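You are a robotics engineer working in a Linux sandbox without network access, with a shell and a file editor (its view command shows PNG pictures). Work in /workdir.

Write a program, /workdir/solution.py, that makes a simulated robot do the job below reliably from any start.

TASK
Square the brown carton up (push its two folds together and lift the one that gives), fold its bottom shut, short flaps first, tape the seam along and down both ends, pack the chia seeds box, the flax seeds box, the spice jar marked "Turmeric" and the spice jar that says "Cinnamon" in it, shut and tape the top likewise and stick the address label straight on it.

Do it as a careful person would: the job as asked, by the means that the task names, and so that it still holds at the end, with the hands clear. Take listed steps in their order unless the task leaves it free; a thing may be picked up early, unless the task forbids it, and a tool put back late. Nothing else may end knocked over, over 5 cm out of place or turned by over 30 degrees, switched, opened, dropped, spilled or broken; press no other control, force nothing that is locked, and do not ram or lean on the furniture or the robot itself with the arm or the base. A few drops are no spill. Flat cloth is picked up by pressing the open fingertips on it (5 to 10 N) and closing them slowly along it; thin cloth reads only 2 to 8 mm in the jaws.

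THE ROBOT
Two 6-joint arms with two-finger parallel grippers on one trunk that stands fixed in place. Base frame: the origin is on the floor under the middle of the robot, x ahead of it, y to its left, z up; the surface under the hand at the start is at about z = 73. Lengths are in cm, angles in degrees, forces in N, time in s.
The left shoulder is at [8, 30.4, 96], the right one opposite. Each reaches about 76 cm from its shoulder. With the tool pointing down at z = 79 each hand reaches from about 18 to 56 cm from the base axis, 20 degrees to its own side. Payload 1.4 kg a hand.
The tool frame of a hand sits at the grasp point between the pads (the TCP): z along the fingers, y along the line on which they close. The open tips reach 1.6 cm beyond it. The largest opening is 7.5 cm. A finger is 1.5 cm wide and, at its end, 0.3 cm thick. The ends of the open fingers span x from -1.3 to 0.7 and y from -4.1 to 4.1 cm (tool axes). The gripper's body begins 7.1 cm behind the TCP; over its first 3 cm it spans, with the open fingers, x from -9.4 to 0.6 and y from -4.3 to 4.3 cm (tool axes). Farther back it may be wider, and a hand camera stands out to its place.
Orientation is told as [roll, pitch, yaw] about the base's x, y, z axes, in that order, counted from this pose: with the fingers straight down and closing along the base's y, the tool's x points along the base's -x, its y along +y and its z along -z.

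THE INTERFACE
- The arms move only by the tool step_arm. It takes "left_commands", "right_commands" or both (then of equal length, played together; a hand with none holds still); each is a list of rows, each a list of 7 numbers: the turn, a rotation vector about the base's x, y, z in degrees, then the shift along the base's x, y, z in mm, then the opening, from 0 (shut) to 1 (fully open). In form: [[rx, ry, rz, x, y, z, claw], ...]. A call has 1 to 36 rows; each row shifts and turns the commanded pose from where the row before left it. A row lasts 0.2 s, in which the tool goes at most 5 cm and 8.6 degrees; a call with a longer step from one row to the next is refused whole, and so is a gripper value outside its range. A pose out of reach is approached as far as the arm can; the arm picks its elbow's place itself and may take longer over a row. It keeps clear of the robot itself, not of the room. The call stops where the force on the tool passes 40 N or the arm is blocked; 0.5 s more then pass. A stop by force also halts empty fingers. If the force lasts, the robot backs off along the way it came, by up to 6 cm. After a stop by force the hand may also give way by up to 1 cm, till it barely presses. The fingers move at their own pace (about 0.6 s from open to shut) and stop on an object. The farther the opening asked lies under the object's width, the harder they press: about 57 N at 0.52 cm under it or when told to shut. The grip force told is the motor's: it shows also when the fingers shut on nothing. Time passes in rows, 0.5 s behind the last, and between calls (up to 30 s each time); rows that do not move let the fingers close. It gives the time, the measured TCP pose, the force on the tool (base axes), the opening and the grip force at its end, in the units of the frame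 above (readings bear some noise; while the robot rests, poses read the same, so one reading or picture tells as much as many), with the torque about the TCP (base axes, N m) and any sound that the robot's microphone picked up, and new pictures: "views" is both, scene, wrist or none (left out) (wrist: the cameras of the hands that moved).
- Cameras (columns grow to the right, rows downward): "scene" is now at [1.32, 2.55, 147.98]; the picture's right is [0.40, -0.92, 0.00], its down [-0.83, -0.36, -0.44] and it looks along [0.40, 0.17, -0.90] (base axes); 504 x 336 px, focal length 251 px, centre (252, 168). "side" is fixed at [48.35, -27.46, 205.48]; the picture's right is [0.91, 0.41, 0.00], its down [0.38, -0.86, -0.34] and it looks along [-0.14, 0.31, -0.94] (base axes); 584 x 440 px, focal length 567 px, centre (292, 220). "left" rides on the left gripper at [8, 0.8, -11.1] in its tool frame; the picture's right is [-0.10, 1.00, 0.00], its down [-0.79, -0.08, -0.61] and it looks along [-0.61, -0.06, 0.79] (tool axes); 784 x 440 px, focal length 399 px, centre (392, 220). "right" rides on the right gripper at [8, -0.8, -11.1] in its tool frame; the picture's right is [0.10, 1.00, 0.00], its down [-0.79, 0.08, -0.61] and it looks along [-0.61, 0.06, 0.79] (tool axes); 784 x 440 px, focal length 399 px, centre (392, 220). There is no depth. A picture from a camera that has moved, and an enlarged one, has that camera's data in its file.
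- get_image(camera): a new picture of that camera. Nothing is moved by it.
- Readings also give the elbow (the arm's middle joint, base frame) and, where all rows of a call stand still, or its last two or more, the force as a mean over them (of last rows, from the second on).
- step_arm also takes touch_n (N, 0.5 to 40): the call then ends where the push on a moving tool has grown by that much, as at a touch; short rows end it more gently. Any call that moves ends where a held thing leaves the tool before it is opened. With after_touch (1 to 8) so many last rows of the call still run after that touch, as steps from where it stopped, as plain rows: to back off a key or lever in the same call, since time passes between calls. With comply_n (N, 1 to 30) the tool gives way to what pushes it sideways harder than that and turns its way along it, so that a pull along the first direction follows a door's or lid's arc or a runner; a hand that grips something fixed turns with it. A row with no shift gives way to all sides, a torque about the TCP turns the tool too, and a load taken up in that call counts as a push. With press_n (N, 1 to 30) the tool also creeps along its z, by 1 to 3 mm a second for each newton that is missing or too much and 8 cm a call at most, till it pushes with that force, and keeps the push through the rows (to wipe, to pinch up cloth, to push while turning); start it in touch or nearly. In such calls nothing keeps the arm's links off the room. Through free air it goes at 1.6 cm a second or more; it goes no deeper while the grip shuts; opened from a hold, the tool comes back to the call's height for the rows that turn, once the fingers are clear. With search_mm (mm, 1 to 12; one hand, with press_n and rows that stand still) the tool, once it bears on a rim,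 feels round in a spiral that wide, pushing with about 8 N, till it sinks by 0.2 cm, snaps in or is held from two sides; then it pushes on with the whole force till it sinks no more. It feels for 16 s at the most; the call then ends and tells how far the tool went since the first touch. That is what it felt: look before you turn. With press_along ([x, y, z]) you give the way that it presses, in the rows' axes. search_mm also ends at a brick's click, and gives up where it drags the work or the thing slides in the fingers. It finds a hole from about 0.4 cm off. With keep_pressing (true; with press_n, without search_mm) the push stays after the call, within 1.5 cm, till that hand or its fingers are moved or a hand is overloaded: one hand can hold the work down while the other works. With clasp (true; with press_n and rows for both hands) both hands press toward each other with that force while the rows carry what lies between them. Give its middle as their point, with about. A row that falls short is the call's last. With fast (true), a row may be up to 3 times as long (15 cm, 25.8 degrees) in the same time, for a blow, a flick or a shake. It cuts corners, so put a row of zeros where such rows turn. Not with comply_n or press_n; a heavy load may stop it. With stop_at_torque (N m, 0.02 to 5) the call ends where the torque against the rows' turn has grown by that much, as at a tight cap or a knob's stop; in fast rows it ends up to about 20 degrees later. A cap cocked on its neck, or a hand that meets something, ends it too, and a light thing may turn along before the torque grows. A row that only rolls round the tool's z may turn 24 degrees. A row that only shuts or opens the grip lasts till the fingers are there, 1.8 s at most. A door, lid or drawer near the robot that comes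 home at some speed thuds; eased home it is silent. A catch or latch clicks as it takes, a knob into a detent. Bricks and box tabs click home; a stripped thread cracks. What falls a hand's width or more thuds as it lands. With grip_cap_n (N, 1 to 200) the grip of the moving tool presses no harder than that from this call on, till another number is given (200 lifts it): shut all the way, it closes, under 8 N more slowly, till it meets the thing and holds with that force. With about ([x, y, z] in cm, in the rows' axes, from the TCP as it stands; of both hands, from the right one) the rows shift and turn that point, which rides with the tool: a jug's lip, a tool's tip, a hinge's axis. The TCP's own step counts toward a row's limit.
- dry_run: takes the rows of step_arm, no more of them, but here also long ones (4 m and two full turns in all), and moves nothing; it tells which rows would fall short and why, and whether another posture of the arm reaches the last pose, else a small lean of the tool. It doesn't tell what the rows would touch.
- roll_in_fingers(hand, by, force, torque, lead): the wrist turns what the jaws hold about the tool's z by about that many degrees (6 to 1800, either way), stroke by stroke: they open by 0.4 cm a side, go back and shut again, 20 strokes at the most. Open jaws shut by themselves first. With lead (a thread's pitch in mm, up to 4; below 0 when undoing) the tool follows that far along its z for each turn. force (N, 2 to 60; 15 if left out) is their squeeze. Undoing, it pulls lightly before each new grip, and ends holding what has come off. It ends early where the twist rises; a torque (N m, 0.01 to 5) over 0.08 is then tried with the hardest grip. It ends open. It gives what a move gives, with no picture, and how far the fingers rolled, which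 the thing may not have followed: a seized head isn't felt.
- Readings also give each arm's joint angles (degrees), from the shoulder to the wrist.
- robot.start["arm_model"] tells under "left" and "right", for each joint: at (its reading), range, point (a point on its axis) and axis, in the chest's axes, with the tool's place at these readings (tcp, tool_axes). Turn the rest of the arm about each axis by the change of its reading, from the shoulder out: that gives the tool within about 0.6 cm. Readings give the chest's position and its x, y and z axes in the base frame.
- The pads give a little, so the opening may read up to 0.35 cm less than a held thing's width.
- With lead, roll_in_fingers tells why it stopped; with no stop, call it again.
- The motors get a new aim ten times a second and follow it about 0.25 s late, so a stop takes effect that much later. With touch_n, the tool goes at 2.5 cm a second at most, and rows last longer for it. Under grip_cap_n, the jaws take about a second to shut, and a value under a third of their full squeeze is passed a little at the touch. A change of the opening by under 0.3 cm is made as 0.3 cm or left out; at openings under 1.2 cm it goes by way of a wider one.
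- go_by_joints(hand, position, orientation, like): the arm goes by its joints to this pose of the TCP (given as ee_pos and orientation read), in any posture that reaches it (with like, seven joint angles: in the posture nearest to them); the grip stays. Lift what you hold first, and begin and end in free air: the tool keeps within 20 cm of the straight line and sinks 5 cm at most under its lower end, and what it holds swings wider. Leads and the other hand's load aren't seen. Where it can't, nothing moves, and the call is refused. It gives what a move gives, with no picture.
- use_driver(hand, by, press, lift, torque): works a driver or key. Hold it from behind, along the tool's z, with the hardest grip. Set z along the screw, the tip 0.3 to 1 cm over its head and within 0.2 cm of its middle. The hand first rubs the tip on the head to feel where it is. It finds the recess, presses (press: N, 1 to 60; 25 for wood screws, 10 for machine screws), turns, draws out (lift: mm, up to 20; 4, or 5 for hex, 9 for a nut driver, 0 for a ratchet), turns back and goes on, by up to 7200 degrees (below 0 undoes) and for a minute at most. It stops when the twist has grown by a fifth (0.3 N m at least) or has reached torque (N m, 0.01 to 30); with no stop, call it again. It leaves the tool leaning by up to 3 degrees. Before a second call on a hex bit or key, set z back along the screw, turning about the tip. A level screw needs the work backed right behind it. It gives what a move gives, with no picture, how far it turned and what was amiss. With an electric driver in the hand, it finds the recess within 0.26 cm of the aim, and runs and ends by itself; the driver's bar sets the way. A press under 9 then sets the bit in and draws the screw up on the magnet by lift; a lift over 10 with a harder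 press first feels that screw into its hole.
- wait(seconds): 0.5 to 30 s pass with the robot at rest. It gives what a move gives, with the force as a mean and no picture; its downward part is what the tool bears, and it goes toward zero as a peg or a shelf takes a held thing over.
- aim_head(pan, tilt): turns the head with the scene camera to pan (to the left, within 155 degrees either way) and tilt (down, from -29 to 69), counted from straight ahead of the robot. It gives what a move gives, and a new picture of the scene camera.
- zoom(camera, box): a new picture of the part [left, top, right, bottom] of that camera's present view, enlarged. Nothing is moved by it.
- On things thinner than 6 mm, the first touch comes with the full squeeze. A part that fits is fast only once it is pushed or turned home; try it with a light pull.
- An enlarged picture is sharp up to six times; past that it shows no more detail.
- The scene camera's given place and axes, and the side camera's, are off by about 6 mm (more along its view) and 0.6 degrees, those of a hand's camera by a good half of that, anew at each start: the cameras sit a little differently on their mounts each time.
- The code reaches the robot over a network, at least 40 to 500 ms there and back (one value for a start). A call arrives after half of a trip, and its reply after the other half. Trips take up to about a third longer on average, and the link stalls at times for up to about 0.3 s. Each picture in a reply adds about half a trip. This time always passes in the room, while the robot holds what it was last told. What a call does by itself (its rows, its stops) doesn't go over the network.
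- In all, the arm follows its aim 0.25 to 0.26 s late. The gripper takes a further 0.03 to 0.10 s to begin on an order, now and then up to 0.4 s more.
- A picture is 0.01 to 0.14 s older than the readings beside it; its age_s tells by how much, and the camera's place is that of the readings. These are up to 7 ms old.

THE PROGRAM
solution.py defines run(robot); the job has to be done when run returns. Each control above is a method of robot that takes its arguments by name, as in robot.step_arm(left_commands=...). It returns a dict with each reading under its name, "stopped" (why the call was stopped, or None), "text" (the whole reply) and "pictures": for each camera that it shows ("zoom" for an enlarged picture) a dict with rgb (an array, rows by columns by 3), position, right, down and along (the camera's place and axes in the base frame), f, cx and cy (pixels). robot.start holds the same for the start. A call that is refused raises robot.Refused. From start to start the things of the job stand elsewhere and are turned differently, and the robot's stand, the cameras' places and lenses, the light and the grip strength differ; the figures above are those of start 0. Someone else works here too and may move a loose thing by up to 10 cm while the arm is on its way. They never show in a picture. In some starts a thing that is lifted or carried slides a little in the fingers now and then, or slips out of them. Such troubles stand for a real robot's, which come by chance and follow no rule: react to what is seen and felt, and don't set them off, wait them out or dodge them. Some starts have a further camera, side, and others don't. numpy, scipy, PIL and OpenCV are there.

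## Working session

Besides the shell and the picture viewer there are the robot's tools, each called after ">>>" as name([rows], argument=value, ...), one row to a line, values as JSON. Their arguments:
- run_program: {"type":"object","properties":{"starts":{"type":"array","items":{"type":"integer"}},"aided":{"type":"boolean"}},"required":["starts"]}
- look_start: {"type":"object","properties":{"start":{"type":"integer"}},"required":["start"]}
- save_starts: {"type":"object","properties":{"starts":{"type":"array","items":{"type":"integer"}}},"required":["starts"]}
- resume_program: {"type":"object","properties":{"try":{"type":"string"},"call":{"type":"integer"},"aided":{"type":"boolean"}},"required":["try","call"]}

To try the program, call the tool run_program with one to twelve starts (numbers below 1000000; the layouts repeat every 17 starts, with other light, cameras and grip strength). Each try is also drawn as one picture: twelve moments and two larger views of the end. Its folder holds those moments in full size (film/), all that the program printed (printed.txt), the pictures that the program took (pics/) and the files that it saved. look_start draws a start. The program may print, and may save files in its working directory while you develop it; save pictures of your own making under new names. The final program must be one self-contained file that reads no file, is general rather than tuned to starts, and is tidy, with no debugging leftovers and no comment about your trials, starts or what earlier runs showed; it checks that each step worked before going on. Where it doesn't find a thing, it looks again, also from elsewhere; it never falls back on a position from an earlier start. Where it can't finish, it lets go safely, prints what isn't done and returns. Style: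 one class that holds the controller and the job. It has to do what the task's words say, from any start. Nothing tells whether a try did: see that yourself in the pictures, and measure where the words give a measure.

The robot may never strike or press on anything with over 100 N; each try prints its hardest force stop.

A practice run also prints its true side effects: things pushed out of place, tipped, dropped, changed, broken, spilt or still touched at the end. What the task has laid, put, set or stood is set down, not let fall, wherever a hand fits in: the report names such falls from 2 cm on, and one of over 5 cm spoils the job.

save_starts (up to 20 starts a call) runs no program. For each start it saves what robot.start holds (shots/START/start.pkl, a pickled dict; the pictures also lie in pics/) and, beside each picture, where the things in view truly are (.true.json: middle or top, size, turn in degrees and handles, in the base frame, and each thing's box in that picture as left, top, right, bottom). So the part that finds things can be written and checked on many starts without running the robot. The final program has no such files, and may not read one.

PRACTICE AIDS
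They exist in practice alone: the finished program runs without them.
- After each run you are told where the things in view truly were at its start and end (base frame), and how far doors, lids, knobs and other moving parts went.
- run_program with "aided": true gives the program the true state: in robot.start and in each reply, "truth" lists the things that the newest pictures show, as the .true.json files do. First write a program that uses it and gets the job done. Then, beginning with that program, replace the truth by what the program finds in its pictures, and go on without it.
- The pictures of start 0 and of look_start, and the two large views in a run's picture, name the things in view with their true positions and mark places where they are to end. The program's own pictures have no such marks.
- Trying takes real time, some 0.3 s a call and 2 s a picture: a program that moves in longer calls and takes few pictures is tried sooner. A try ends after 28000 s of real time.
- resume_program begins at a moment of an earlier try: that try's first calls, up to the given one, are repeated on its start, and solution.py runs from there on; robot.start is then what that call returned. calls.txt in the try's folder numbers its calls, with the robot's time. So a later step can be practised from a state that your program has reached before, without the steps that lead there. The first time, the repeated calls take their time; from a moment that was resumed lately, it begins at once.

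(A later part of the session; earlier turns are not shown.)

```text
truly, parts that move: brown carton left bottom flap turns from 90 (shut) to 0 (open) degrees: 0 at the start, -0.4 to 104.8 on the way, 89.6 at the end; brown carton front bottom flap turns from 90 (shut) to 0 (open) degrees: 0 at the start, -1.4 to 90.4 on the way, 90 at the end; brown carton left wall turns from 90 (shut) to 0 (open) degrees: 2 at the start, 2 to 91.7 on the way, 89.8 at the end; brown carton back bottom flap turns from 90 (shut) to 0 (open) degrees: 0 at the start, -12.5 to 90.4 on the way, 90 at the end; brown carton back wall turns from 90 (shut) to 0 (open) degrees: 178 at the start, 45 to 178 on the way, 90.2 at the end; brown carton left top flap turns from 90 (shut) to 0 (open) degrees: 0 at the start, 0 to 100.1 on the way, 89.9 at the end; brown carton front top flap turns from 90 (shut) to 0 (open) degrees: 0 at the start, -11.6 to 90.4 on the way, 90.2 at the end; brown carton right bottom flap turns from 90 (shut) to 0 (open) degrees: -0 at the start, -1.4 to 107.3 on the way, 89.6 at the end
The carton is packed, taped and labelled.

start 1052: the program ran to its end; ended at 1685 s after 607 calls; force stops 0; side effects: none; picture: runs/136_start1052/film.png
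truly, at the start (base frame, cm): brown carton middle [51.7, -17.8, 73.2], turned -101.0 degrees; chia seeds box middle [50.8, 9.1, 77.2], turned 46.0 degrees; brown carton inside top [47.6, -17.0, 79.8], turned -101.0 degrees; flax seeds box middle [58.8, 16.2, 77.2], turned 37.0 degrees; spice jar middle [56.6, 2.9, 77.0], turned 52.0 degrees; spice jar middle [64.4, 9.9, 77.0], turned 34.0 degrees; address label middle [47.9, 20.1, 81.0], turned 42.0 degrees; label feeder middle [45.4, 23.0, 77.2], turned 42.0 degrees; parcel parts tray middle [52.0, 15.6, 73.4], turned 42.0 degrees; lid middle [56.6, 2.9, 79.9], turned 52.0 degrees; brown carton left bottom flap middle [44.6, -13.9, 73.8], turned to 0.0 degrees (shut 90.0, open 0.0); brown carton front bottom flap middle [43.8, -16.3, 73.2], turned to 0.0 degrees (shut 90.0, open 0.0); brown carton back bottom flap middle [41.3, -29.0, 74.0], turned to 0.0 degrees (shut 90.0, open 0.0); lid middle [64.4, 9.9, 79.9], turned 34.0 degrees; brown carton left wall middle [52.2, -15.4, 73.8], turned to 2.0 degrees (shut 90.0, open 0.0); brown carton right bottom flap middle [41.2, -31.5, 73.4], turned to -0.0 degrees (shut 90.0, open 0.0)
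truly, at the end (base frame, cm): brown carton middle [51.6, -14.4, 78.0], turned -49.0 degrees; chia seeds box middle [50.4, -19.6, 77.4], turned -139.0 degrees; brown carton inside top [46.5, -18.8, 73.8], turned -49.0 degrees; flax seeds box middle [46.1, -15.1, 77.4], turned 40.0 degrees; spice jar middle [46.0, -23.5, 77.2], turned -28.0 degrees; spice jar middle [41.7, -18.5, 77.2], turned -77.0 degrees; address label middle [49.1, -16.9, 83.0], turned 40.0 degrees; parcel fittings tray middle [53.3, -56.9, 73.4], turned -88.0 degrees; red tape gun middle [53.3, -56.7, 76.4], turned 2.0 degrees; brown carton back wall middle [41.5, -23.2, 78.0], turned to 90.4 degrees (shut 90.0, open 0.0); brown carton back top flap middle [44.0, -21.0, 82.8], turned to 90.2 degrees (shut 90.0, open 0.0); lid middle [46.0, -23.5, 80.2], turned -28.0 degrees
truly, parts that move: brown carton left bottom flap turns from 90 (shut) to 0 (open) degrees: 0 at the start, 0 to 107.2 on the way, 89.6 at the end; brown carton front bottom flap turns from 90 (shut) to 0 (open) degrees: 0 at the start, 0 to 90.4 on the way, 90 at the end; brown carton back bottom flap turns from 90 (shut) to 0 (open) degrees: 0 at the start, -11 to 90.4 on the way, 90 at the end; brown carton left wall turns from 90 (shut) to 0 (open) degrees: 2 at the start, 2 to 135 on the way, 89.6 at the end; brown carton right bottom flap turns from 90 (shut) to 0 (open) degrees: -0 at the start, -1.9 to 104.2 on the way, 89.8 at the end; brown carton back wall turns from 90 (shut) to 0 (open) degrees: 178 at the start, 45 to 178 on the way, 90.4 at the end; brown carton left top flap turns from 90 (shut) to 0 (open) degrees: 0 at the start, 0 to 96.6 on the way, 89.8 at the end; brown carton front top flap turns from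 90 (shut) to 0 (open) degrees: 0 at the start, -8.7 to 90.4 on the way, 90.2 at the end
The carton is packed, taped and labelled.
```

```bash
cd /workdir && rm -rf src_136 && cp -r src src_136 && cat /tmp/v.py && grep -n -B12 -A6 "TROUBLE" runs/136_start1056/log.txt | cut -c1-220 | head -60; df -h /workdir | tail -1
```

```text
from S import *
import glob
ims=[]
for s in range(153,165):
    f=f'/workdir/runs/098_start{s}/end.pkl'
    if os.path.exists(f):
        p=fetch(f); im=p['rgb']; h,w=im.shape[:2]
        im=cv2.resize(im,(400,int(400*h/w))).copy(); cv2.putText(im,str(s),(5,20),0,.7,(255,255,0),2); ims.append(im)
h=min(i.shape[0] for i in ims); ims=[i[:h] for i in ims]
while len(ims)%4: ims.append(0*ims[0])
cv2.imwrite('/workdir/view/a.png',np.vstack([np.hstack(ims[i:i+4]) for i in range(0,len(ims),4)])[...,::-1])
138-[515] 14tapetop t=1456 real=1391 cpu=94
139-   check [-0.03  0.03  1.01] 0.30 166.96
140-   label [-0.04 -0.29  0.98  1.02] 0.45
141-   stuck [0.52 0.35 0.87] 0.64
142-   stuck [0.52 0.35 0.83] 0.64
143-   stuck [0.52 0.35 0.84] 0.64
144-   twist 0.84
145-[552] 15sticlabeon t=1578 real=1498 cpu=98
146-   confirm tape gun 0.72 305
147-[562] STOP ["right joints allow a turn about the tool's z of: [160.0, -80.0]", 'stops so far: 1, the hardest at 43 N', 'stopped in row 11 (right hand): the force on the tool passed its limit at 43 N (the readings are
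148-   right now [-39.5, 11.6, 0.0, 141.4, 1.6, 70.6, -33.8] F [1.0, 1.0, 1.5]
149-[563] in ['return_gun', 'lay_gun', 'move', 'follow', 'send', 'send']
150:   TROUBLE an arm was stopped: stopped in row 11 (right hand): the force on the tool passed its limit at 43 N (the readings are from after the stop); the commanded pose is now the measured one
151-  SEARCH q=1.19 at [ 46.9 -19.   78.2] yaw -48.9 skew 90 up [90. 90. 90. 90.] [581]  
152-   confirm tape gun 0.73 273
153-[596] 16puttapegunback t=1653 real=1563 cpu=107
154-[596] 17takehandaway t=1653 real=1563 cpu=107
155-The carton is packed, taped and labelled.
/dev/vda        252G  4.2G   77G   6% /
```

```bash
cd /workdir && cat > /tmp/v.py <<'E'
from S import *
import glob,sys
ims=[]
for f in sorted(glob.glob('/workdir/runs/136_start*/end.pkl')):
        s=f.split('start')[1].split('/')[0]
        p=fetch(f); im=p['rgb']; h,w=im.shape[:2]
        im=cv2.resize(im,(400,int(400*h/w))).copy(); cv2.putText(im,str(s),(5,20),0,.7,(255,255,0),2); ims.append(im)
h=min(i.shape[0] for i in ims); ims=[i[:h] for i in ims]
while len(ims)%4: ims.append(0*ims[0])
cv2.imwrite('/workdir/view/a.png',np.vstack([np.hstack(ims[i:i+4]) for i in range(0,len(ims),4)])[...,::-1])
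E
./py /tmp/v.py; cat src/j_gun.py; sed -n 555,570p runs/136_start1056/calls.txt | cut -c1-250
```

```text
    # ------------------------------------------------------------ the tape gun

    def look_for_gun(self):
        points = corners(slab(self.solids['trays'][1][0], (46, 46, 4)))
        self.clear_view(np.concatenate([corners(solid) for solid in self.solids['tape gun']]))
        picture = self.look(points)
        self.take_tone_of_wood(picture)
        self.search(self.find_gun, picture, self.solids['trays'][1][0][:3, 3])

    def gun_ways(self, places, camera_side):
        """For places (x, y, yaw) of the lying gun and for several grips: poses over the handle and at it, and a rating."""
        lean, place = ([TAPING_LEAN], [-5.8]) if camera_side > 0 else grid([28, 40, 15, 0, -10], [-7.3])
        grips = gun_grip(camera_side, np.array(lean), np.array(place))
        frames = standing(*np.transpose(places), GUN_LEVEL)[:, None] @ grips
        ways = shift([8 * Z, 3 * Z, 0 * Z]) @ frames[:, :, None]
        rating = self.rate('right', ways.reshape(-1, 3, 4, 4), self.obstacles(['tape gun']), opening=5, tips=4)
        return ways, rating.reshape(ways.shape[:2]), grips

    def take_gun(self, camera_side):
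        """Takes the gun by its handle and lifts it, with the hand's camera towards its nose (1) or away (-1)."""
        place = self.things['tape gun']
        (ways,), (rating,), grips = self.gun_ways([place], camera_side)
        index = self.best('take the tape gun', rating)
        way = ways[index]
        self.travel('right', way[0], 5, hold=0)
        self.confirm('tape gun', self.solids['tape gun'], lambda change: gun_model(change @ standing(*place, GUN_LEVEL)))
        self.move('right', *way[1:], step=1, hold=2)
        self.grip('right', 0, hold=6, grip_cap_n=200)
        if not 1.6 < self.width('right') < 2.8:
            self.grip('right', 5)
            self.move('right', way[0])
            raise Trouble('did not get hold of the tape gun')
        grip = np.linalg.inv(standing(*place, GUN_LEVEL)) @ self.hand_pose('right')
        grip[1, 3] = grips[index][1, 3]
        self.load['right'] = gun_load(grip)
        self.solids['tape gun'] = []
        self.move('right', way[1], way[0], step=1.2)

    def measure_gun(self):
        """Corrects how the gun sits in the hand, from the head's view of it."""
        held, hand = self.load['right']['frame'], self.hand_pose('right')
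        picture = self.look(np.concatenate([corners(solid) for solid in gun_solids(hand @ held)]))

        def changed(values):
            return shift(values[:3]) @ pose(spin(values[3:])) @ held

        guesses = [(0, 0, 0, 0, angle, 0) for angle in (0, -6, 6, -14, 14)]
        values, quality = fit_best([picture], lambda v: gun_model(hand @ changed(v)), guesses, (.5, .3, .3, 1.2, 4, 1.2), keep=2)
        self.note('gun', values, quality)
        if quality < .1:
            raise Trouble('the tape gun is not in the hand as it should be')
        self.load['right'] = gun_load(np.linalg.inv(changed(values)))

    def lay_gun(self, place):
        """Lays the held gun down at a place (x, y, yaw)."""
        frame = standing(*place, GUN_LEVEL)
        down = frame @ np.linalg.inv(self.load['right']['frame'])
        self.travel('right', shift(6 * Z) @ down, hold=0)
        self.move('right', shift(1.5 * Z) @ down, shift(-.3 * Z) @ down, step=.7, hold=2)
        self.load['right'] = None
        self.move('right', down)
        self.grip('right', 5)
        self.things['tape gun'], self.solids['tape gun'] = np.array(place), gun_solids(frame)
        self.move('right', shift(8 * Z) @ down, hold=0)

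    def handy_gun_place(self):
        """A place on the gun's tray at which the wrist can take it with its camera either way, also if it is a little off."""
        x, y = self.solids['trays'][1][0][:2, 3]
        places = np.column_stack(grid(x + np.array([-5, -2.5, 0, 2.5]), y + np.array([-2, 0]), np.arange(0, 70, 5)))
        rating = np.min([self.gun_ways(places + error, side)[1].max(1) for side in (1, -1)
                         for error in ((1, -1, 3), (-1, 1, -3))], 0)
        return places[self.best('turn the tape gun', rating, np.linalg.norm((places - (x, y, 0)) * (.05, .05, .01), axis=1))]

    def fetch_gun(self):
        """Takes the gun for taping; as it first lies, it has to be turned on its tray for that."""
        self.look_for_gun()
        if self.gun_rest is None:
            self.gun_home, self.gun_rest = self.things['tape gun'], self.handy_gun_place()
        if self.gun_ways([self.things['tape gun']], 1)[1].max() < .3:
            self.take_gun(-1)
            self.lay_gun(self.gun_rest)
            self.look_for_gun()
        self.take_gun(1)

    def return_gun(self):
        """Puts the gun back as it lay."""
        for _ in range(3):
            self.look_for_gun()
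            apart = self.things['tape gun'] - self.gun_home
            if np.linalg.norm(apart[:2]) < 2 and abs(wrap(apart[2])) < 12:
                return
            self.take_gun(-1)
            self.lay_gun(self.gun_home)
        raise Trouble('the tape gun does not lie as it did')
555 1581.4 s step_arm
556 1585.7 s step_arm
557 1585.9 s zoom
558 1589.0 s step_arm
559 1591.3 s step_arm
560 1593.9 s step_arm
561 1596.0 s step_arm
562 1598.9 s step_arm
563 1599.9 s go_by_joints
564 1601.0 s step_arm
565 1602.4 s step_arm
566 1604.5 s step_arm
567 1607.7 s step_arm
568 1608.9 s step_arm
569 1610.6 s step_arm
570 1612.2 s step_arm
```

View /workdir/view/a.png

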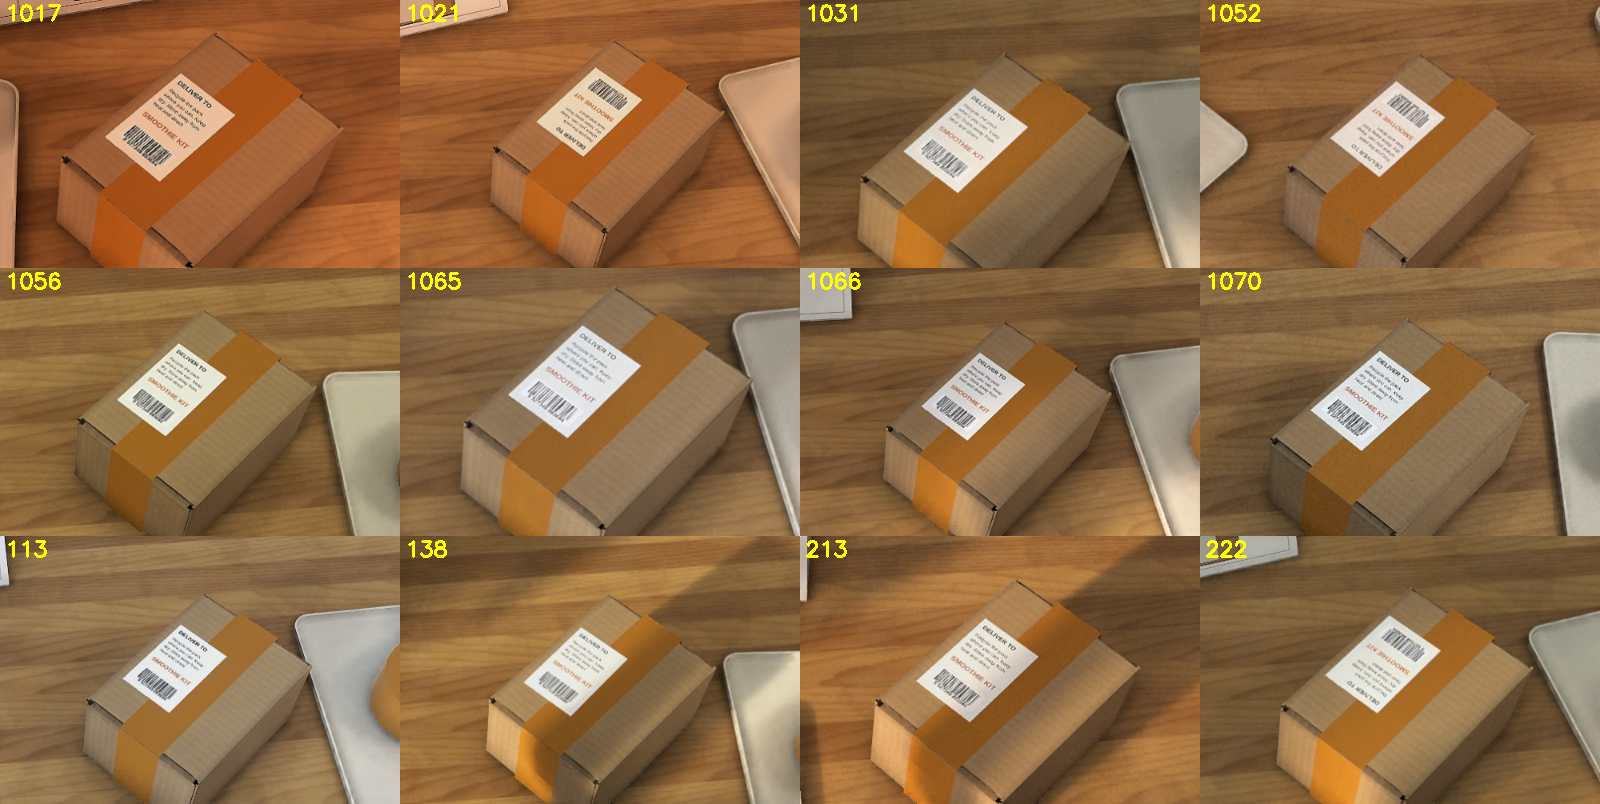

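```bash
cd /workdir && wc -l src/*.py && cat src/a_geometry.py src/b_models.py
```

```text
   272 src/a_geometry.py
   262 src/b_models.py
   260 src/b_vision.py
   314 src/c_control.py
    81 src/d_capture.py
    95 src/e_calibrate.py
   268 src/f_survey.py
   235 src/g_open.py
   171 src/h_carry.py
   131 src/i_fold.py
    95 src/j_gun.py
   158 src/j_tape.py
   186 src/k_pack.py
   127 src/l_label.py
   120 src/m_job.py
     4 src/z_run.py
  2779 total
"""Squares up a flat carton, tapes its bottom, packs it, tapes its top and labels it.

Lengths are in cm, angles in degrees and forces in N. Poses are 4 x 4 matrices in the base frame.
"""
import contextlib
import itertools
import math
import re

import cv2
import numpy as np
from scipy.optimize import least_squares
from scipy.spatial.transform import Rotation

X, Y, Z = np.eye(3)
SIDE = {'left': 1, 'right': -1}
OTHER = {'left': 'right', 'right': 'left'}
TABLE = 73.0

# ---------------------------------------------------------------- the arms

LOWER = np.array([-148., -88, 2, -88, 2, -118])
UPPER = np.array([173., 118, 175, 88, 178, 118])
STIFFNESS = np.array([80., 80, 80, 10, 10, 10]) * 100 * math.pi / 180  # N cm per degree
DOWN = np.diag([-1., 1, -1])
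FULL_OPENING = 7.5
TIP = 1.6  # from the TCP to the fingers' ends

# Balls that fill a finger (x, z, radius; the tip first) and the rest of a hand (x, y, z, radius).
FINGER_BALLS = np.array([
    (-.55, 1.45, .15), (.45, 1.45, .15), (-1.6, .3, .3), (.3, .3, .35), (-2.6, -.9, .45), (.1, -.9, .5),
    (-3.7, -2.1, .6), (-.2, -2.3, .8), (-4.9, -3.4, .8), (-.7, -4.2, 1.3), (-6.6, -5.1, 1.), (-.8, -5.8, 1.4),
    (-8.4, -6.2, 1.1), (-3.4, -4.8, 1.4), (-5.3, -5.7, 1.4)])
HAND_BALLS = np.array(
    [(x, y, -7.4, 1.3) for x in (-8.1, -5.6, -3.2, -.7) for y in (-3, 0, 3)]
    + [(-4.4, 0, -11, 3.), (-4.4, 0, -14, 3.), (-8, 0, -10, 1.6)]
    + [(x, 0, -12.3, .6) for x in (0, 2, 4, 6)] + [(8.6, 0, -12, 1.9)])
# The radii of the balls along an arm from wrist to shoulder, and how much more room the controller keeps between arms.
LINK_RADII = np.array([3.6, 4, 4.2, 4.2, 4.2, 4.2, 4.4, 4.8, 5.5, 4.6, 4.6, 4.8, 6.5])
LINK_MARGINS = np.array([0, 1, 1.2, 1.2, 1, 1.5, 2.8, 2.4, 2, .5, 0, 0, 0])


class Trouble(Exception):
    """A step did not work out."""


def unit(v):
    v = np.asarray(v, float)
    return v / np.linalg.norm(v, axis=-1, keepdims=True)


def sin(angle):
    return np.sin(np.radians(angle))


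def cos(angle):
    return np.cos(np.radians(angle))


def wrap(angle, period=360):
    return (angle + period / 2) % period - period / 2


def pose(rotation=np.eye(3), position=(0, 0, 0)):
    rotation, position = np.asarray(rotation, float), np.asarray(position, float)
    result = np.zeros(np.broadcast_shapes(rotation.shape[:-2], position.shape[:-1]) + (4, 4))
    result[..., :3, :3], result[..., :3, 3], result[..., 3, 3] = rotation, position, 1
    return result


def shift(offset):
    return pose(position=offset)


def spin(vector):
    """The rotation matrices of rotation vectors."""
    vector = np.asarray(vector, float)
    return Rotation.from_rotvec(vector.reshape(-1, 3), degrees=True).as_matrix().reshape(vector.shape + (3,))


def turn(axis, angle, about=(0, 0, 0)):
    rotation = spin(np.multiply.outer(angle, axis))
    return pose(rotation, about - rotation @ np.asarray(about, float))


def standing(x, y, yaw, z=TABLE):
    return shift(np.stack(np.broadcast_arrays(x, y, z), -1)) @ turn(Z, yaw)


def yaw_of(frame):
    return np.degrees(np.arctan2(frame[..., 1, 0], frame[..., 0, 0]))


def apply(frame, points):
    """Points (n, 3) or one point, taken from a frame (or many) to its parent."""
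    points = np.asarray(points, float)
    if points.ndim == 1:
        return frame[..., :3, :3] @ points + frame[..., :3, 3]
    return points @ np.swapaxes(frame[..., :3, :3], -1, -2) + frame[..., None, :3, 3]


def between(first, second):
    """The rotation vectors that turn the first poses into the second."""
    change = second[..., :3, :3] @ np.swapaxes(first[..., :3, :3], -1, -2)
    return Rotation.from_matrix(change.reshape(-1, 3, 3)).as_rotvec(degrees=True).reshape(change.shape[:-1])


def tool(along, camera_side, tip):
    """The pose of a hand whose fingers point along a direction and end at a point."""
    z = unit(along)
    y = unit(np.cross(z, camera_side))
    return pose(np.stack(np.broadcast_arrays(np.cross(y, z), y, z), -1), tip - TIP * z)


def pushing(frame, force, at=TIP * Z, torque=0):
    """A waypoint at which a hand exerts a force at a point of its own."""
    return frame, np.r_[force, np.cross(frame[:3, :3] @ at, force) + torque]


def with_wrench(waypoint):
    return waypoint if isinstance(waypoint, tuple) else (waypoint, np.zeros(6))


def steps_between(frames):
    """The turns and shifts, as the controller's rows have them, that lead from each pose to the next."""
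    return np.hstack([between(frames[:-1], frames[1:]), 10 * np.diff(frames[:, :3, 3], axis=0)])


def grid(*ranges):
    """All combinations of the values, as one array for each range."""
    return [values.ravel() for values in np.meshgrid(*ranges, indexing='ij')]


def forward(hand, angles):
    """The tool's pose, and a point on each joint's axis and the axis itself."""
    side = SIDE[hand]
    q1, q2, q3, q4, q5, q6 = np.moveaxis(np.asarray(angles, float), -1, 0)[..., None]
    out = cos(q1) * X - side * sin(q1) * Y
    across = np.cross(Z, out)

    def pitched(angle):
        return cos(angle) * out + sin(angle) * Z

    base = np.array([6, 30 * side, 96]) + 0 * out
    shoulder = base + 2 * out
    elbow = shoulder + 26.4 * pitched(90 - q2)
    wrist = elbow + 24.5 * pitched(90 - q2 - q3) + 6 * pitched(180 - q2 - q3)
    link, up = pitched(90 - q2 - q3 - q4), pitched(180 - q2 - q3 - q4)
    swivel = wrist + 7.4 * link
    z = sin(q5) * link - side * cos(q5) * across
    x = -cos(q6) * up + side * sin(q6) * np.cross(z, up)
    frame = pose(np.stack([x, np.cross(z, x), z], -1), swivel + 16.63 * z + 4.4 * x)
    points = np.stack([base, shoulder, elbow, wrist, swivel, swivel], -2)
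    axes = np.stack([-side * Z + 0 * out, across, across, across, side * up, -side * z], -2)
    return frame, points, axes


def inverse(hand, frame):
    """Joint angles for tool poses, and by how many cm the arm could still stretch."""
    side = SIDE[hand]
    x, z = frame[..., :3, 0], frame[..., :3, 2]
    swivel = frame[..., :3, 3] - 16.63 * z - 4.4 * x - (6, 30 * side, 96)
    out = unit(swivel * (1, 1, 0))
    across = np.cross(Z, out)
    sideways = (z * across).sum(-1)
    link = unit(z - across * sideways[..., None] + 1e-9 * out)
    wrist = swivel - 7.4 * link
    radius, height = (wrist * out).sum(-1) - 2, wrist[..., 2]
    span, forearm = np.hypot(radius, height), math.hypot(24.5, 6)
    upper = np.arctan2(height, radius) + np.arccos(np.clip((26.4**2 + span**2 - forearm**2) / (52.8 * span), -1, 1))
    lower = np.arctan2(height - 26.4 * np.sin(upper), radius - 26.4 * np.cos(upper)) - math.atan2(6, 24.5)
    under = np.cross(across, link)
    angles = np.degrees(np.stack([
        -side * np.arctan2(out[..., 1], out[..., 0]), math.pi / 2 - upper, upper - lower,
        lower - np.arctan2(link[..., 2], (link * out).sum(-1)),
        math.pi / 2 + side * np.arcsin(np.clip(sideways, -1, 1)),
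        -side * np.arctan2((x * np.cross(z, under)).sum(-1), (x * under).sum(-1))], -1))
    angles[..., 3] = wrap(angles[..., 3])
    return angles, 26.4 + forearm - span


def joint_torques(hand, angles, wrench):
    """The joints' torques (N cm) for a force and a torque about the TCP."""
    frame, points, axes = forward(hand, angles)
    lever = frame[..., None, :3, 3] - points
    return (axes * (np.cross(lever, wrench[..., None, :3]) + wrench[..., None, 3:])).sum(-1)


def own_weight(hand, angles):
    """The torques (N m) of the arm's weight on its joints."""
    frame, points, axes = forward(hand, angles)
    centres = np.stack([points[..., 1:3, :].mean(-2), points[..., 2:4, :].mean(-2), points[..., 3:5, :].mean(-2),
                        apply(frame, (-3.5, 0, -10))], -2)
    borne = np.array([[0, 0, 0, 0], [1, 1, 1, 1], [0, 1, 1, 1], [0, 0, 1, 1], [0, 0, 0, 1], [0, 0, 0, 1]])
    lever = (borne * (.144, .096, .07, .085))[..., None] * (centres[..., None, :, :] - points[..., None, :])
    return (axes * np.cross(lever.sum(-2), -Z)).sum(-1)


def hand_balls(opening, load=np.zeros((0, 4))):
    """Centres, in the tool's frame, and radii of balls that fill a hand and its load, the fingertips first."""
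    balls = np.vstack([[(x, side * r, z, r) for x, z, r in FINGER_BALLS for side in (1, -1)], HAND_BALLS, load])
    sides = np.r_[[.5, -.5] * len(FINGER_BALLS), np.zeros(len(HAND_BALLS) + len(load))]
    return balls[:, :3] + np.multiply.outer(opening, np.outer(sides, Y)), balls[:, 3]


def arm_balls(hand, angles, opening, load):
    """Centres and radii of balls that fill an arm: fingertips first, then hand, load and links."""
    frame, points, axes = forward(hand, angles)
    local, sizes = hand_balls(opening, load)
    shoulder, elbow, wrist, swivel = (points[..., k, :] for k in (1, 2, 3, 4))
    crook = elbow + unit(np.cross(wrist - elbow, axes[..., 1, :]) + .245 * (wrist - elbow)) * 5
    links = [swivel, swivel + 5 * SIDE[hand] * axes[..., 4, :]]
    links += [wrist + (crook - wrist) * t for t in (0, .2, .4, .6, .8, 1)]
    links += [elbow + (shoulder - elbow) * t for t in (0, .25, .5, .75, 1)]
    return np.concatenate([apply(frame, local), np.stack(links, -2)], -2), np.r_[sizes, LINK_RADII]


def widened(radii):
    return np.r_[radii[:-len(LINK_RADII)], LINK_RADII + LINK_MARGINS]


def box(frame, low, high):
    """A box as (pose of its centre, half sizes)."""
    low, high = np.asarray(low, float), np.asarray(high, float)
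    return frame @ shift((low + high) / 2), abs(high - low) / 2


def box_distance(points, solid):
    """How far points lie from a box; a moving box has a pose for each row of points."""
    frame, half = solid
    beyond = abs((points - frame[..., None, :3, 3]) @ frame[..., :3, :3]) - half
    return np.linalg.norm(np.maximum(beyond, 0), axis=-1) + np.minimum(beyond.max(-1), 0)


def corners(solid):
    return apply(solid[0], np.array(list(itertools.product((-1, 1), repeat=3))) * solid[1])


# ---------------------------------------------------------------- pictures

def project(picture, points):
    """Column and row at which points show, counted from the first pixel's centre."""
    offset = np.asarray(points, float) - picture['position']
    depth = offset @ picture['along']
    return np.stack([picture['cx'] - .5 + picture['f'] * (offset @ picture['right']) / depth,
                     picture['cy'] - .5 + picture['f'] * (offset @ picture['down']) / depth], -1)


def rays(picture, pixels):
    pixels = (np.asarray(pixels, float) + .5 - (picture['cx'], picture['cy'])) / picture['f']
    return picture['along'] + pixels[..., :1] * picture['right'] + pixels[..., 1:] * picture['down']


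def on_level(picture, pixels, height):
    """The points at a height that show at these pixels."""
    ray = rays(picture, pixels)
    return picture['position'] + ray * ((height - picture['position'][2]) / ray[..., 2])[..., None]


def camera_pose(picture):
    return pose(np.stack([picture['right'], picture['down'], picture['along']], -1), picture['position'])


def seen_from(picture, frame):
    return dict(picture, right=frame[:3, 0], down=frame[:3, 1], along=frame[:3, 2], position=frame[:3, 3])


def sample(image, pixels):
    pixels = pixels.astype(np.float32)
    return cv2.remap(image, pixels[..., 0], pixels[..., 1], cv2.INTER_LINEAR)


# ---------------------------------------------------------------- the carton

# Inner measures of the carton; its frame has x along the long walls and z along the tube.
LENGTH, WIDTH, HEIGHT, BOARD, FLAP, FLUTE = 18., 13., 9.6, .35, 6.5, .772
NEAR, RIGHT, FAR, LEFT = range(4)
# The skew is the angle between two walls: 0 when the carton is flat and 90 when it is square.
SQUARE_ENOUGH, OVERBEND = 86, 134


def wall_frames(carton):
    """A frame in the middle of each wall's inner face, with x along the wall and y pointing inwards."""
    lean = WIDTH * np.array([cos(carton['skew']), sin(carton['skew']), 0])
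    first, second = np.array([(-LENGTH / 2, -WIDTH / 2, 0), (LENGTH / 2, -WIDTH / 2, 0)])
    middles = (first + second) / 2, second + lean / 2, (first + second) / 2 + lean, first + lean / 2
    headings = 0, carton['skew'], 180, carton['skew'] + 180
    return [carton['frame'] @ shift(middle) @ turn(Z, heading) for middle, heading in zip(middles, headings)]


def flap_frame(carton, wall, angle, end=1):
    """A frame in the middle of a flap's crease, with z along the flap and y off its inner face."""
    crease = HEIGHT / 2 - BOARD * (wall % 2)
    return wall_frames(carton)[wall] @ turn(Y, 90 - 90 * end) @ shift(crease * Z) @ turn(X, -np.asarray(angle))


def carton_panels(carton):
    panels = {}
    for wall, frame in enumerate(wall_frames(carton)):
        half, crease = (WIDTH if wall % 2 else LENGTH) / 2, HEIGHT / 2 - BOARD * (wall % 2)
        panels['wall', wall] = box(frame, (-half, -BOARD, -crease), (half, 0, crease))
        for name, end in (('upper', 1), ('lower', -1)):
            panels[name, wall] = box(flap_frame(carton, wall, carton[name][wall], end),
                                     (.2 - half, -BOARD, 0), (half - .2, 0, FLAP))
    return panels


def carton_middle(carton):
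    """The middle of the tube in the carton's frame."""
    return WIDTH / 2 * np.array([cos(carton['skew']), sin(carton['skew']) - 1, 0])


def carton_place(carton):
    """The x and y of the tube's middle, and its yaw."""
    return np.r_[apply(carton['frame'], carton_middle(carton))[:2], yaw_of(carton['frame'])]


def carton_top(carton):
    """A frame in the middle of the shut upper flaps' outer face, with x along their seam."""
    return carton['frame'] @ shift(carton_middle(carton) + (HEIGHT / 2 + BOARD) * Z)


def carton_solids(carton):
    return list(carton_panels(carton).values())


def moved(carton, offset=(0, 0, 0), yaw=0):
    """The carton's state after a shift and a turn about its middle."""
    return dict(carton, frame=shift(offset) @ turn(Z, yaw, apply(carton['frame'], carton_middle(carton))) @ carton['frame'])


def lying(carton):
    return abs(carton['frame'][2, 2]) < .5


def uppermost(carton):
    """The long wall of a lying carton that faces up."""
    return FAR if carton['frame'][2, 1] > 0 else NEAR


def resting(carton, frame, x, y):
    """A pose of the carton, moved so that it rests on the table with its middle over x, y."""
    points = np.concatenate([corners(solid) for solid in carton_solids(dict(carton, frame=frame))])
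    return shift((x - frame[0, 3], y - frame[1, 3], TABLE - points[:, 2].min())) @ frame


def tipped(carton, x, y):
    """The state after a quarter turn away from the robot. A lying carton's upper flaps are those that point at the robot."""
    frame = resting(carton, turn(carton['frame'][:3, 0], -90) @ carton['frame'], x, y)
    if lying(carton):
        return dict(carton, frame=frame)
    opposite = [FAR, RIGHT, NEAR, LEFT]
    return {'frame': frame @ turn(X, 180), 'skew': 90, 'upper': carton['lower'][opposite], 'lower': carton['upper'][opposite]}


def falls(carton):
    """The states that a carton may tip into; one that stands with its taped end up may roll on till it is upright."""
    first = tipped(carton, *WORK_SPOT[:2])
    return [first, tipped(first, *WORK_SPOT[:2])] if carton.get('taped') else [first]


def variants(carton):
    """The states that a carton may be in if its creases have not kept or taken their bends."""
    rigid = carton['lower'].min() > 80
    if lying(carton):
        return [dict(carton, skew=skew) for skew in ([90] if rigid else [2, 20, 38, 55, 72, 88, 110])]
    if carton.get('taped'):
        return [carton]
    uppers = carton['upper'], (0, 0, 0, 0), (0, 60, 0, 60), (0, 88, 42, 88), (42, 88, 42, 88), (90, 90, 90, 90)
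    return [dict(carton, skew=skew, upper=np.array(upper, float))
            for skew in ([90] if rigid else [45, 65, 88, 112]) for upper in uppers if abs(skew - 90) < 10 or max(upper) < 70]


def moving_panels(cartons):
    """The panels of a carton that passes through several states, each with one pose for each state."""
    states = [carton_panels(carton) for carton in cartons]
    return {name: (np.array([state[name][0] for state in states]), half) for name, (_, half) in states[0].items()}


def lying_carton(x, y, yaw, skew):
    """The carton on its front wall, whose middle is at x, y."""
    frame = standing(x, y, yaw, TABLE + BOARD + WIDTH / 2) @ turn(X, 90)
    return {'frame': frame, 'skew': skew, 'upper': np.zeros(4), 'lower': np.zeros(4)}


def outline(solids):
    """Boxes as a model to fit: their edges and themselves."""
    solids = list(solids)
    return np.concatenate([box_edges(solid) for solid in solids]), solids


def drum(frame, radius, low, high):
    """A cylinder round a frame's z as a model to fit."""
    edges = np.concatenate([ring_edges(frame, z * Z, radius) for z in (low, high)])
    half = .97 * radius * np.array([cos(22.5), sin(22.5)])
    return edges, [box(frame @ turn(Z, angle), (*-half, low), (*half, high)) for angle in (0, 45, 90, 135)]


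def joined(*models):
    return np.concatenate([edges for edges, _ in models]), [solid for _, solids in models for solid in solids]


# ---------------------------------------------------------------- the other things

TRAY_SIZE, TRAY_FLOOR = (24., 35.), TABLE + .5
# The sizes of the goods as they stand, and then as they may lie after a fall.
PACKET_SIZES, JAR_SIZES = [(5.6, 3.6, 7.4), (7.4, 3.6, 5.6), (7.4, 5.6, 3.6)], [(4.1, 4.1, 7.4), (7.4, 4.1, 4.1)]
JAR_RADIUS, GOODS_HEIGHT = 2.15, 7.4
LABEL_SIZE, FEEDER_HEIGHT = (9., 5.8), 7.5
# The tape gun lies on its side, with x towards its nose; it tapes with its -y ahead.
GUN_LEVEL, GUN_WEIGHT, TAPING_LEAN = TRAY_FLOOR + 2.9, 4.5, 20
ROLL, ROLLER, ROLLER_RADIUS = np.array([3.7, .7, 0]), np.array([14.2, -5.22, 0]), 1.05
ROLLER_END = LENGTH / 2 + BOARD + ROLLER_RADIUS  # from the carton's middle to the roller on an end wall


def slab(frame, size):
    return box(frame, (-size[0] / 2, -size[1] / 2, 0), (size[0] / 2, size[1] / 2, size[2]))


def tray_model(values):
    return outline([slab(standing(*values), (*TRAY_SIZE, .9))])


def fallen(size):
    return size[2] < GOODS_HEIGHT


def own_foot(size):
    """The middle of the face that one of the goods should stand on, seen from the middle of that on which it rests."""
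    return shift((-size[0] / 2, 0, size[2] / 2)) @ turn(Y, 90) if fallen(size) else np.eye(4)


def packet_model(values, floor, size):
    return outline([slab(standing(*values, floor), np.subtract(size, (.2, .2, .1)))])


def jar_model(values, floor, size):
    frame = standing(*values[:2], values[2] * fallen(size), floor) @ own_foot(size)
    flank = unit(np.cross(frame[:3, 2], frame[:3, 3] - HEAD)) * JAR_RADIUS
    flanks = np.array([apply(frame, np.outer([.1, 4.6], Z)) + side * flank for side in (1, -1)])
    return joined(drum(frame, JAR_RADIUS, .1, 4.6), drum(frame, 1.95, 5.5, 7.3), (flanks[:2 * fallen(size)], []))


def goods_grip(size, lean, offset=0, camera_side=1):
    """A hand's pose on one of the goods: near the top of one that stands, low on one that lies."""
    fingers = -sin(lean) * X - cos(lean) * Z
    tip = (.8, 0, size[2] / 2 - .7) if fallen(size) else (offset, 0, size[2] - 1) + .9 * fingers
    return tool(fingers, camera_side * X, tip)


def jaws_for(size):
    """How far a hand opens to take one of the goods."""
    return 6.2 if size[1] < 5 else FULL_OPENING


def goods_load(size, grip):
    """What a hand has to know of a jar or packet that it holds."""
    if size == JAR_SIZES[0]:
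        balls = np.array([(0, 0, z, JAR_RADIUS) for z in (.8, 3, 5.2)])
    else:
        balls = np.array([(x * (size[0] / 2 - .7), y * (size[1] / 2 - .7), z, .8)
                          for x in (1, -1) for y in (1, -1) for z in np.linspace(.5, size[2] - .6, 3)])
    frame = np.linalg.inv(grip)
    return {'frame': frame, 'weight': 1., 'centre': apply(frame, size[2] / 2 * Z),
            'balls': np.column_stack([apply(frame, balls[:, :3]), balls[:, 3]])}


def feeder_model(values, floor, size):
    """The label, whose free end points along x, and the feeder under it."""
    frame = standing(*values, floor + size[2])
    return outline([slab(frame, (*size[:2], .02)), box(frame, (-9.75, -6, -size[2]), (2.05, 6, 0))])


def label_model(frame, droop=0):
    """The label's rim, with its nose drooping by so much."""
    x = np.linspace(.5, -.5, 5)
    side = np.column_stack([x * LABEL_SIZE[0], 0 * x + LABEL_SIZE[1] / 2, -droop * (.5 - x)**1.5])
    rim = apply(frame, np.vstack([side, side[::-1] * (1, -1, 1)]))
    return np.stack([rim, np.roll(rim, 1, 0)], 1), []


def label_load(grip):
    """What a hand has to know of the label that it holds."""
    balls = np.array([(x, y, -.3, .6) for x in (-4, -1.5, 1) for y in (-2.4, 0, 2.4)])
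    frame = np.linalg.inv(grip)
    return {'name': 'label', 'frame': frame, 'weight': 0, 'centre': np.zeros(3),
            'balls': np.column_stack([apply(frame, balls[:, :3]), balls[:, 3]])}


def gun_model(frame):
    return joined(drum(frame @ shift(ROLL), 5.42, -2.43, 2.43), drum(frame @ shift(ROLL), 3.85, -2.45, 2.45),
                  drum(frame @ shift(ROLLER), 1., -2.68, 2.68), outline([box(frame, (-15.25, -3, -1.4), (-2.4, -1, 1.4))]))


def gun_solids(frame):
    return [box(frame, (-1.7, -4.8, -2.9), (9.2, 6.2, 2.9)), box(frame, (-15.3, -3, -1.4), (-1.7, -1, 1.4)),
            box(frame, (8, -6.3, -2.9), (15.3, 0, 2.9))]


def gun_grip(camera_side, lean, place):
    """A hand's pose in the gun's frame as it holds the handle, with its camera towards the nose (1) or away (-1)."""
    along = np.multiply.outer(sin(lean), X) - np.multiply.outer(cos(lean), Z)
    return tool(along, camera_side * X, np.multiply.outer(place, X) + (0, -2, -.2) + TIP * along)


def gun_load(grip):
    """What a hand has to know of the gun that it holds: its pose, weight, centre and balls that fill it."""
    balls = np.array([(*ROLL + 2.9 * np.array([cos(a), sin(a), 0]), 3.1) for a in range(0, 360, 60)]
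                     + [(x, -2, 0, 1.6) for x in (-14, -11, -8, -5, -2)]
                     + [(x, y, z, 1.2) for x, y in (ROLLER[:2], (11.5, -4), (14, -2.5), (11.5, -1)) for z in (-1.7, 1.7)])
    frame = np.linalg.inv(grip)
    return {'name': 'tape gun', 'frame': frame, 'weight': GUN_WEIGHT, 'centre': apply(frame, X),
            'balls': np.column_stack([apply(frame, balls[:, :3]), balls[:, 3]])}


def lying_gun_model(values):
    return gun_model(standing(*values, GUN_LEVEL))


# For each thing: its top's tones against the tray's, its model and its sizes.
THINGS = {
    'label': ((.2, .12, -.02), feeder_model, [(*LABEL_SIZE, FEEDER_HEIGHT)]),
    'chia seeds box': ((-.3, .3, -.33), packet_model, PACKET_SIZES),
    'flax seeds box': ((.2, .13, .01), packet_model, PACKET_SIZES),
    'turmeric jar': ((-.32, -1.4, .55), jar_model, JAR_SIZES),
    'cinnamon jar': ((-.8, -.52, -.03), jar_model, JAR_SIZES)}
# Where each of the goods is to stand in the carton, along and across it.
PLACES = {'chia seeds box': (3.3, 2.4), 'flax seeds box': (-3.3, 2.4), 'turmeric jar': (3.4, -3.5), 'cinnamon jar': (-3.4, -3.5)}
JARS = 'turmeric jar', 'cinnamon jar'
WORK_SPOT, HEAD = np.array([42, -18, TABLE]), np.array([1, 0, 148])
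# Where (x, y, yaw) the arms are best able to work on the standing carton.
FOLDING_PLACE, TAPING_PLACE, PACKING_PLACE = (40, -16, -85), (47.5, -18, -47), (34.5, -11, -100)
```

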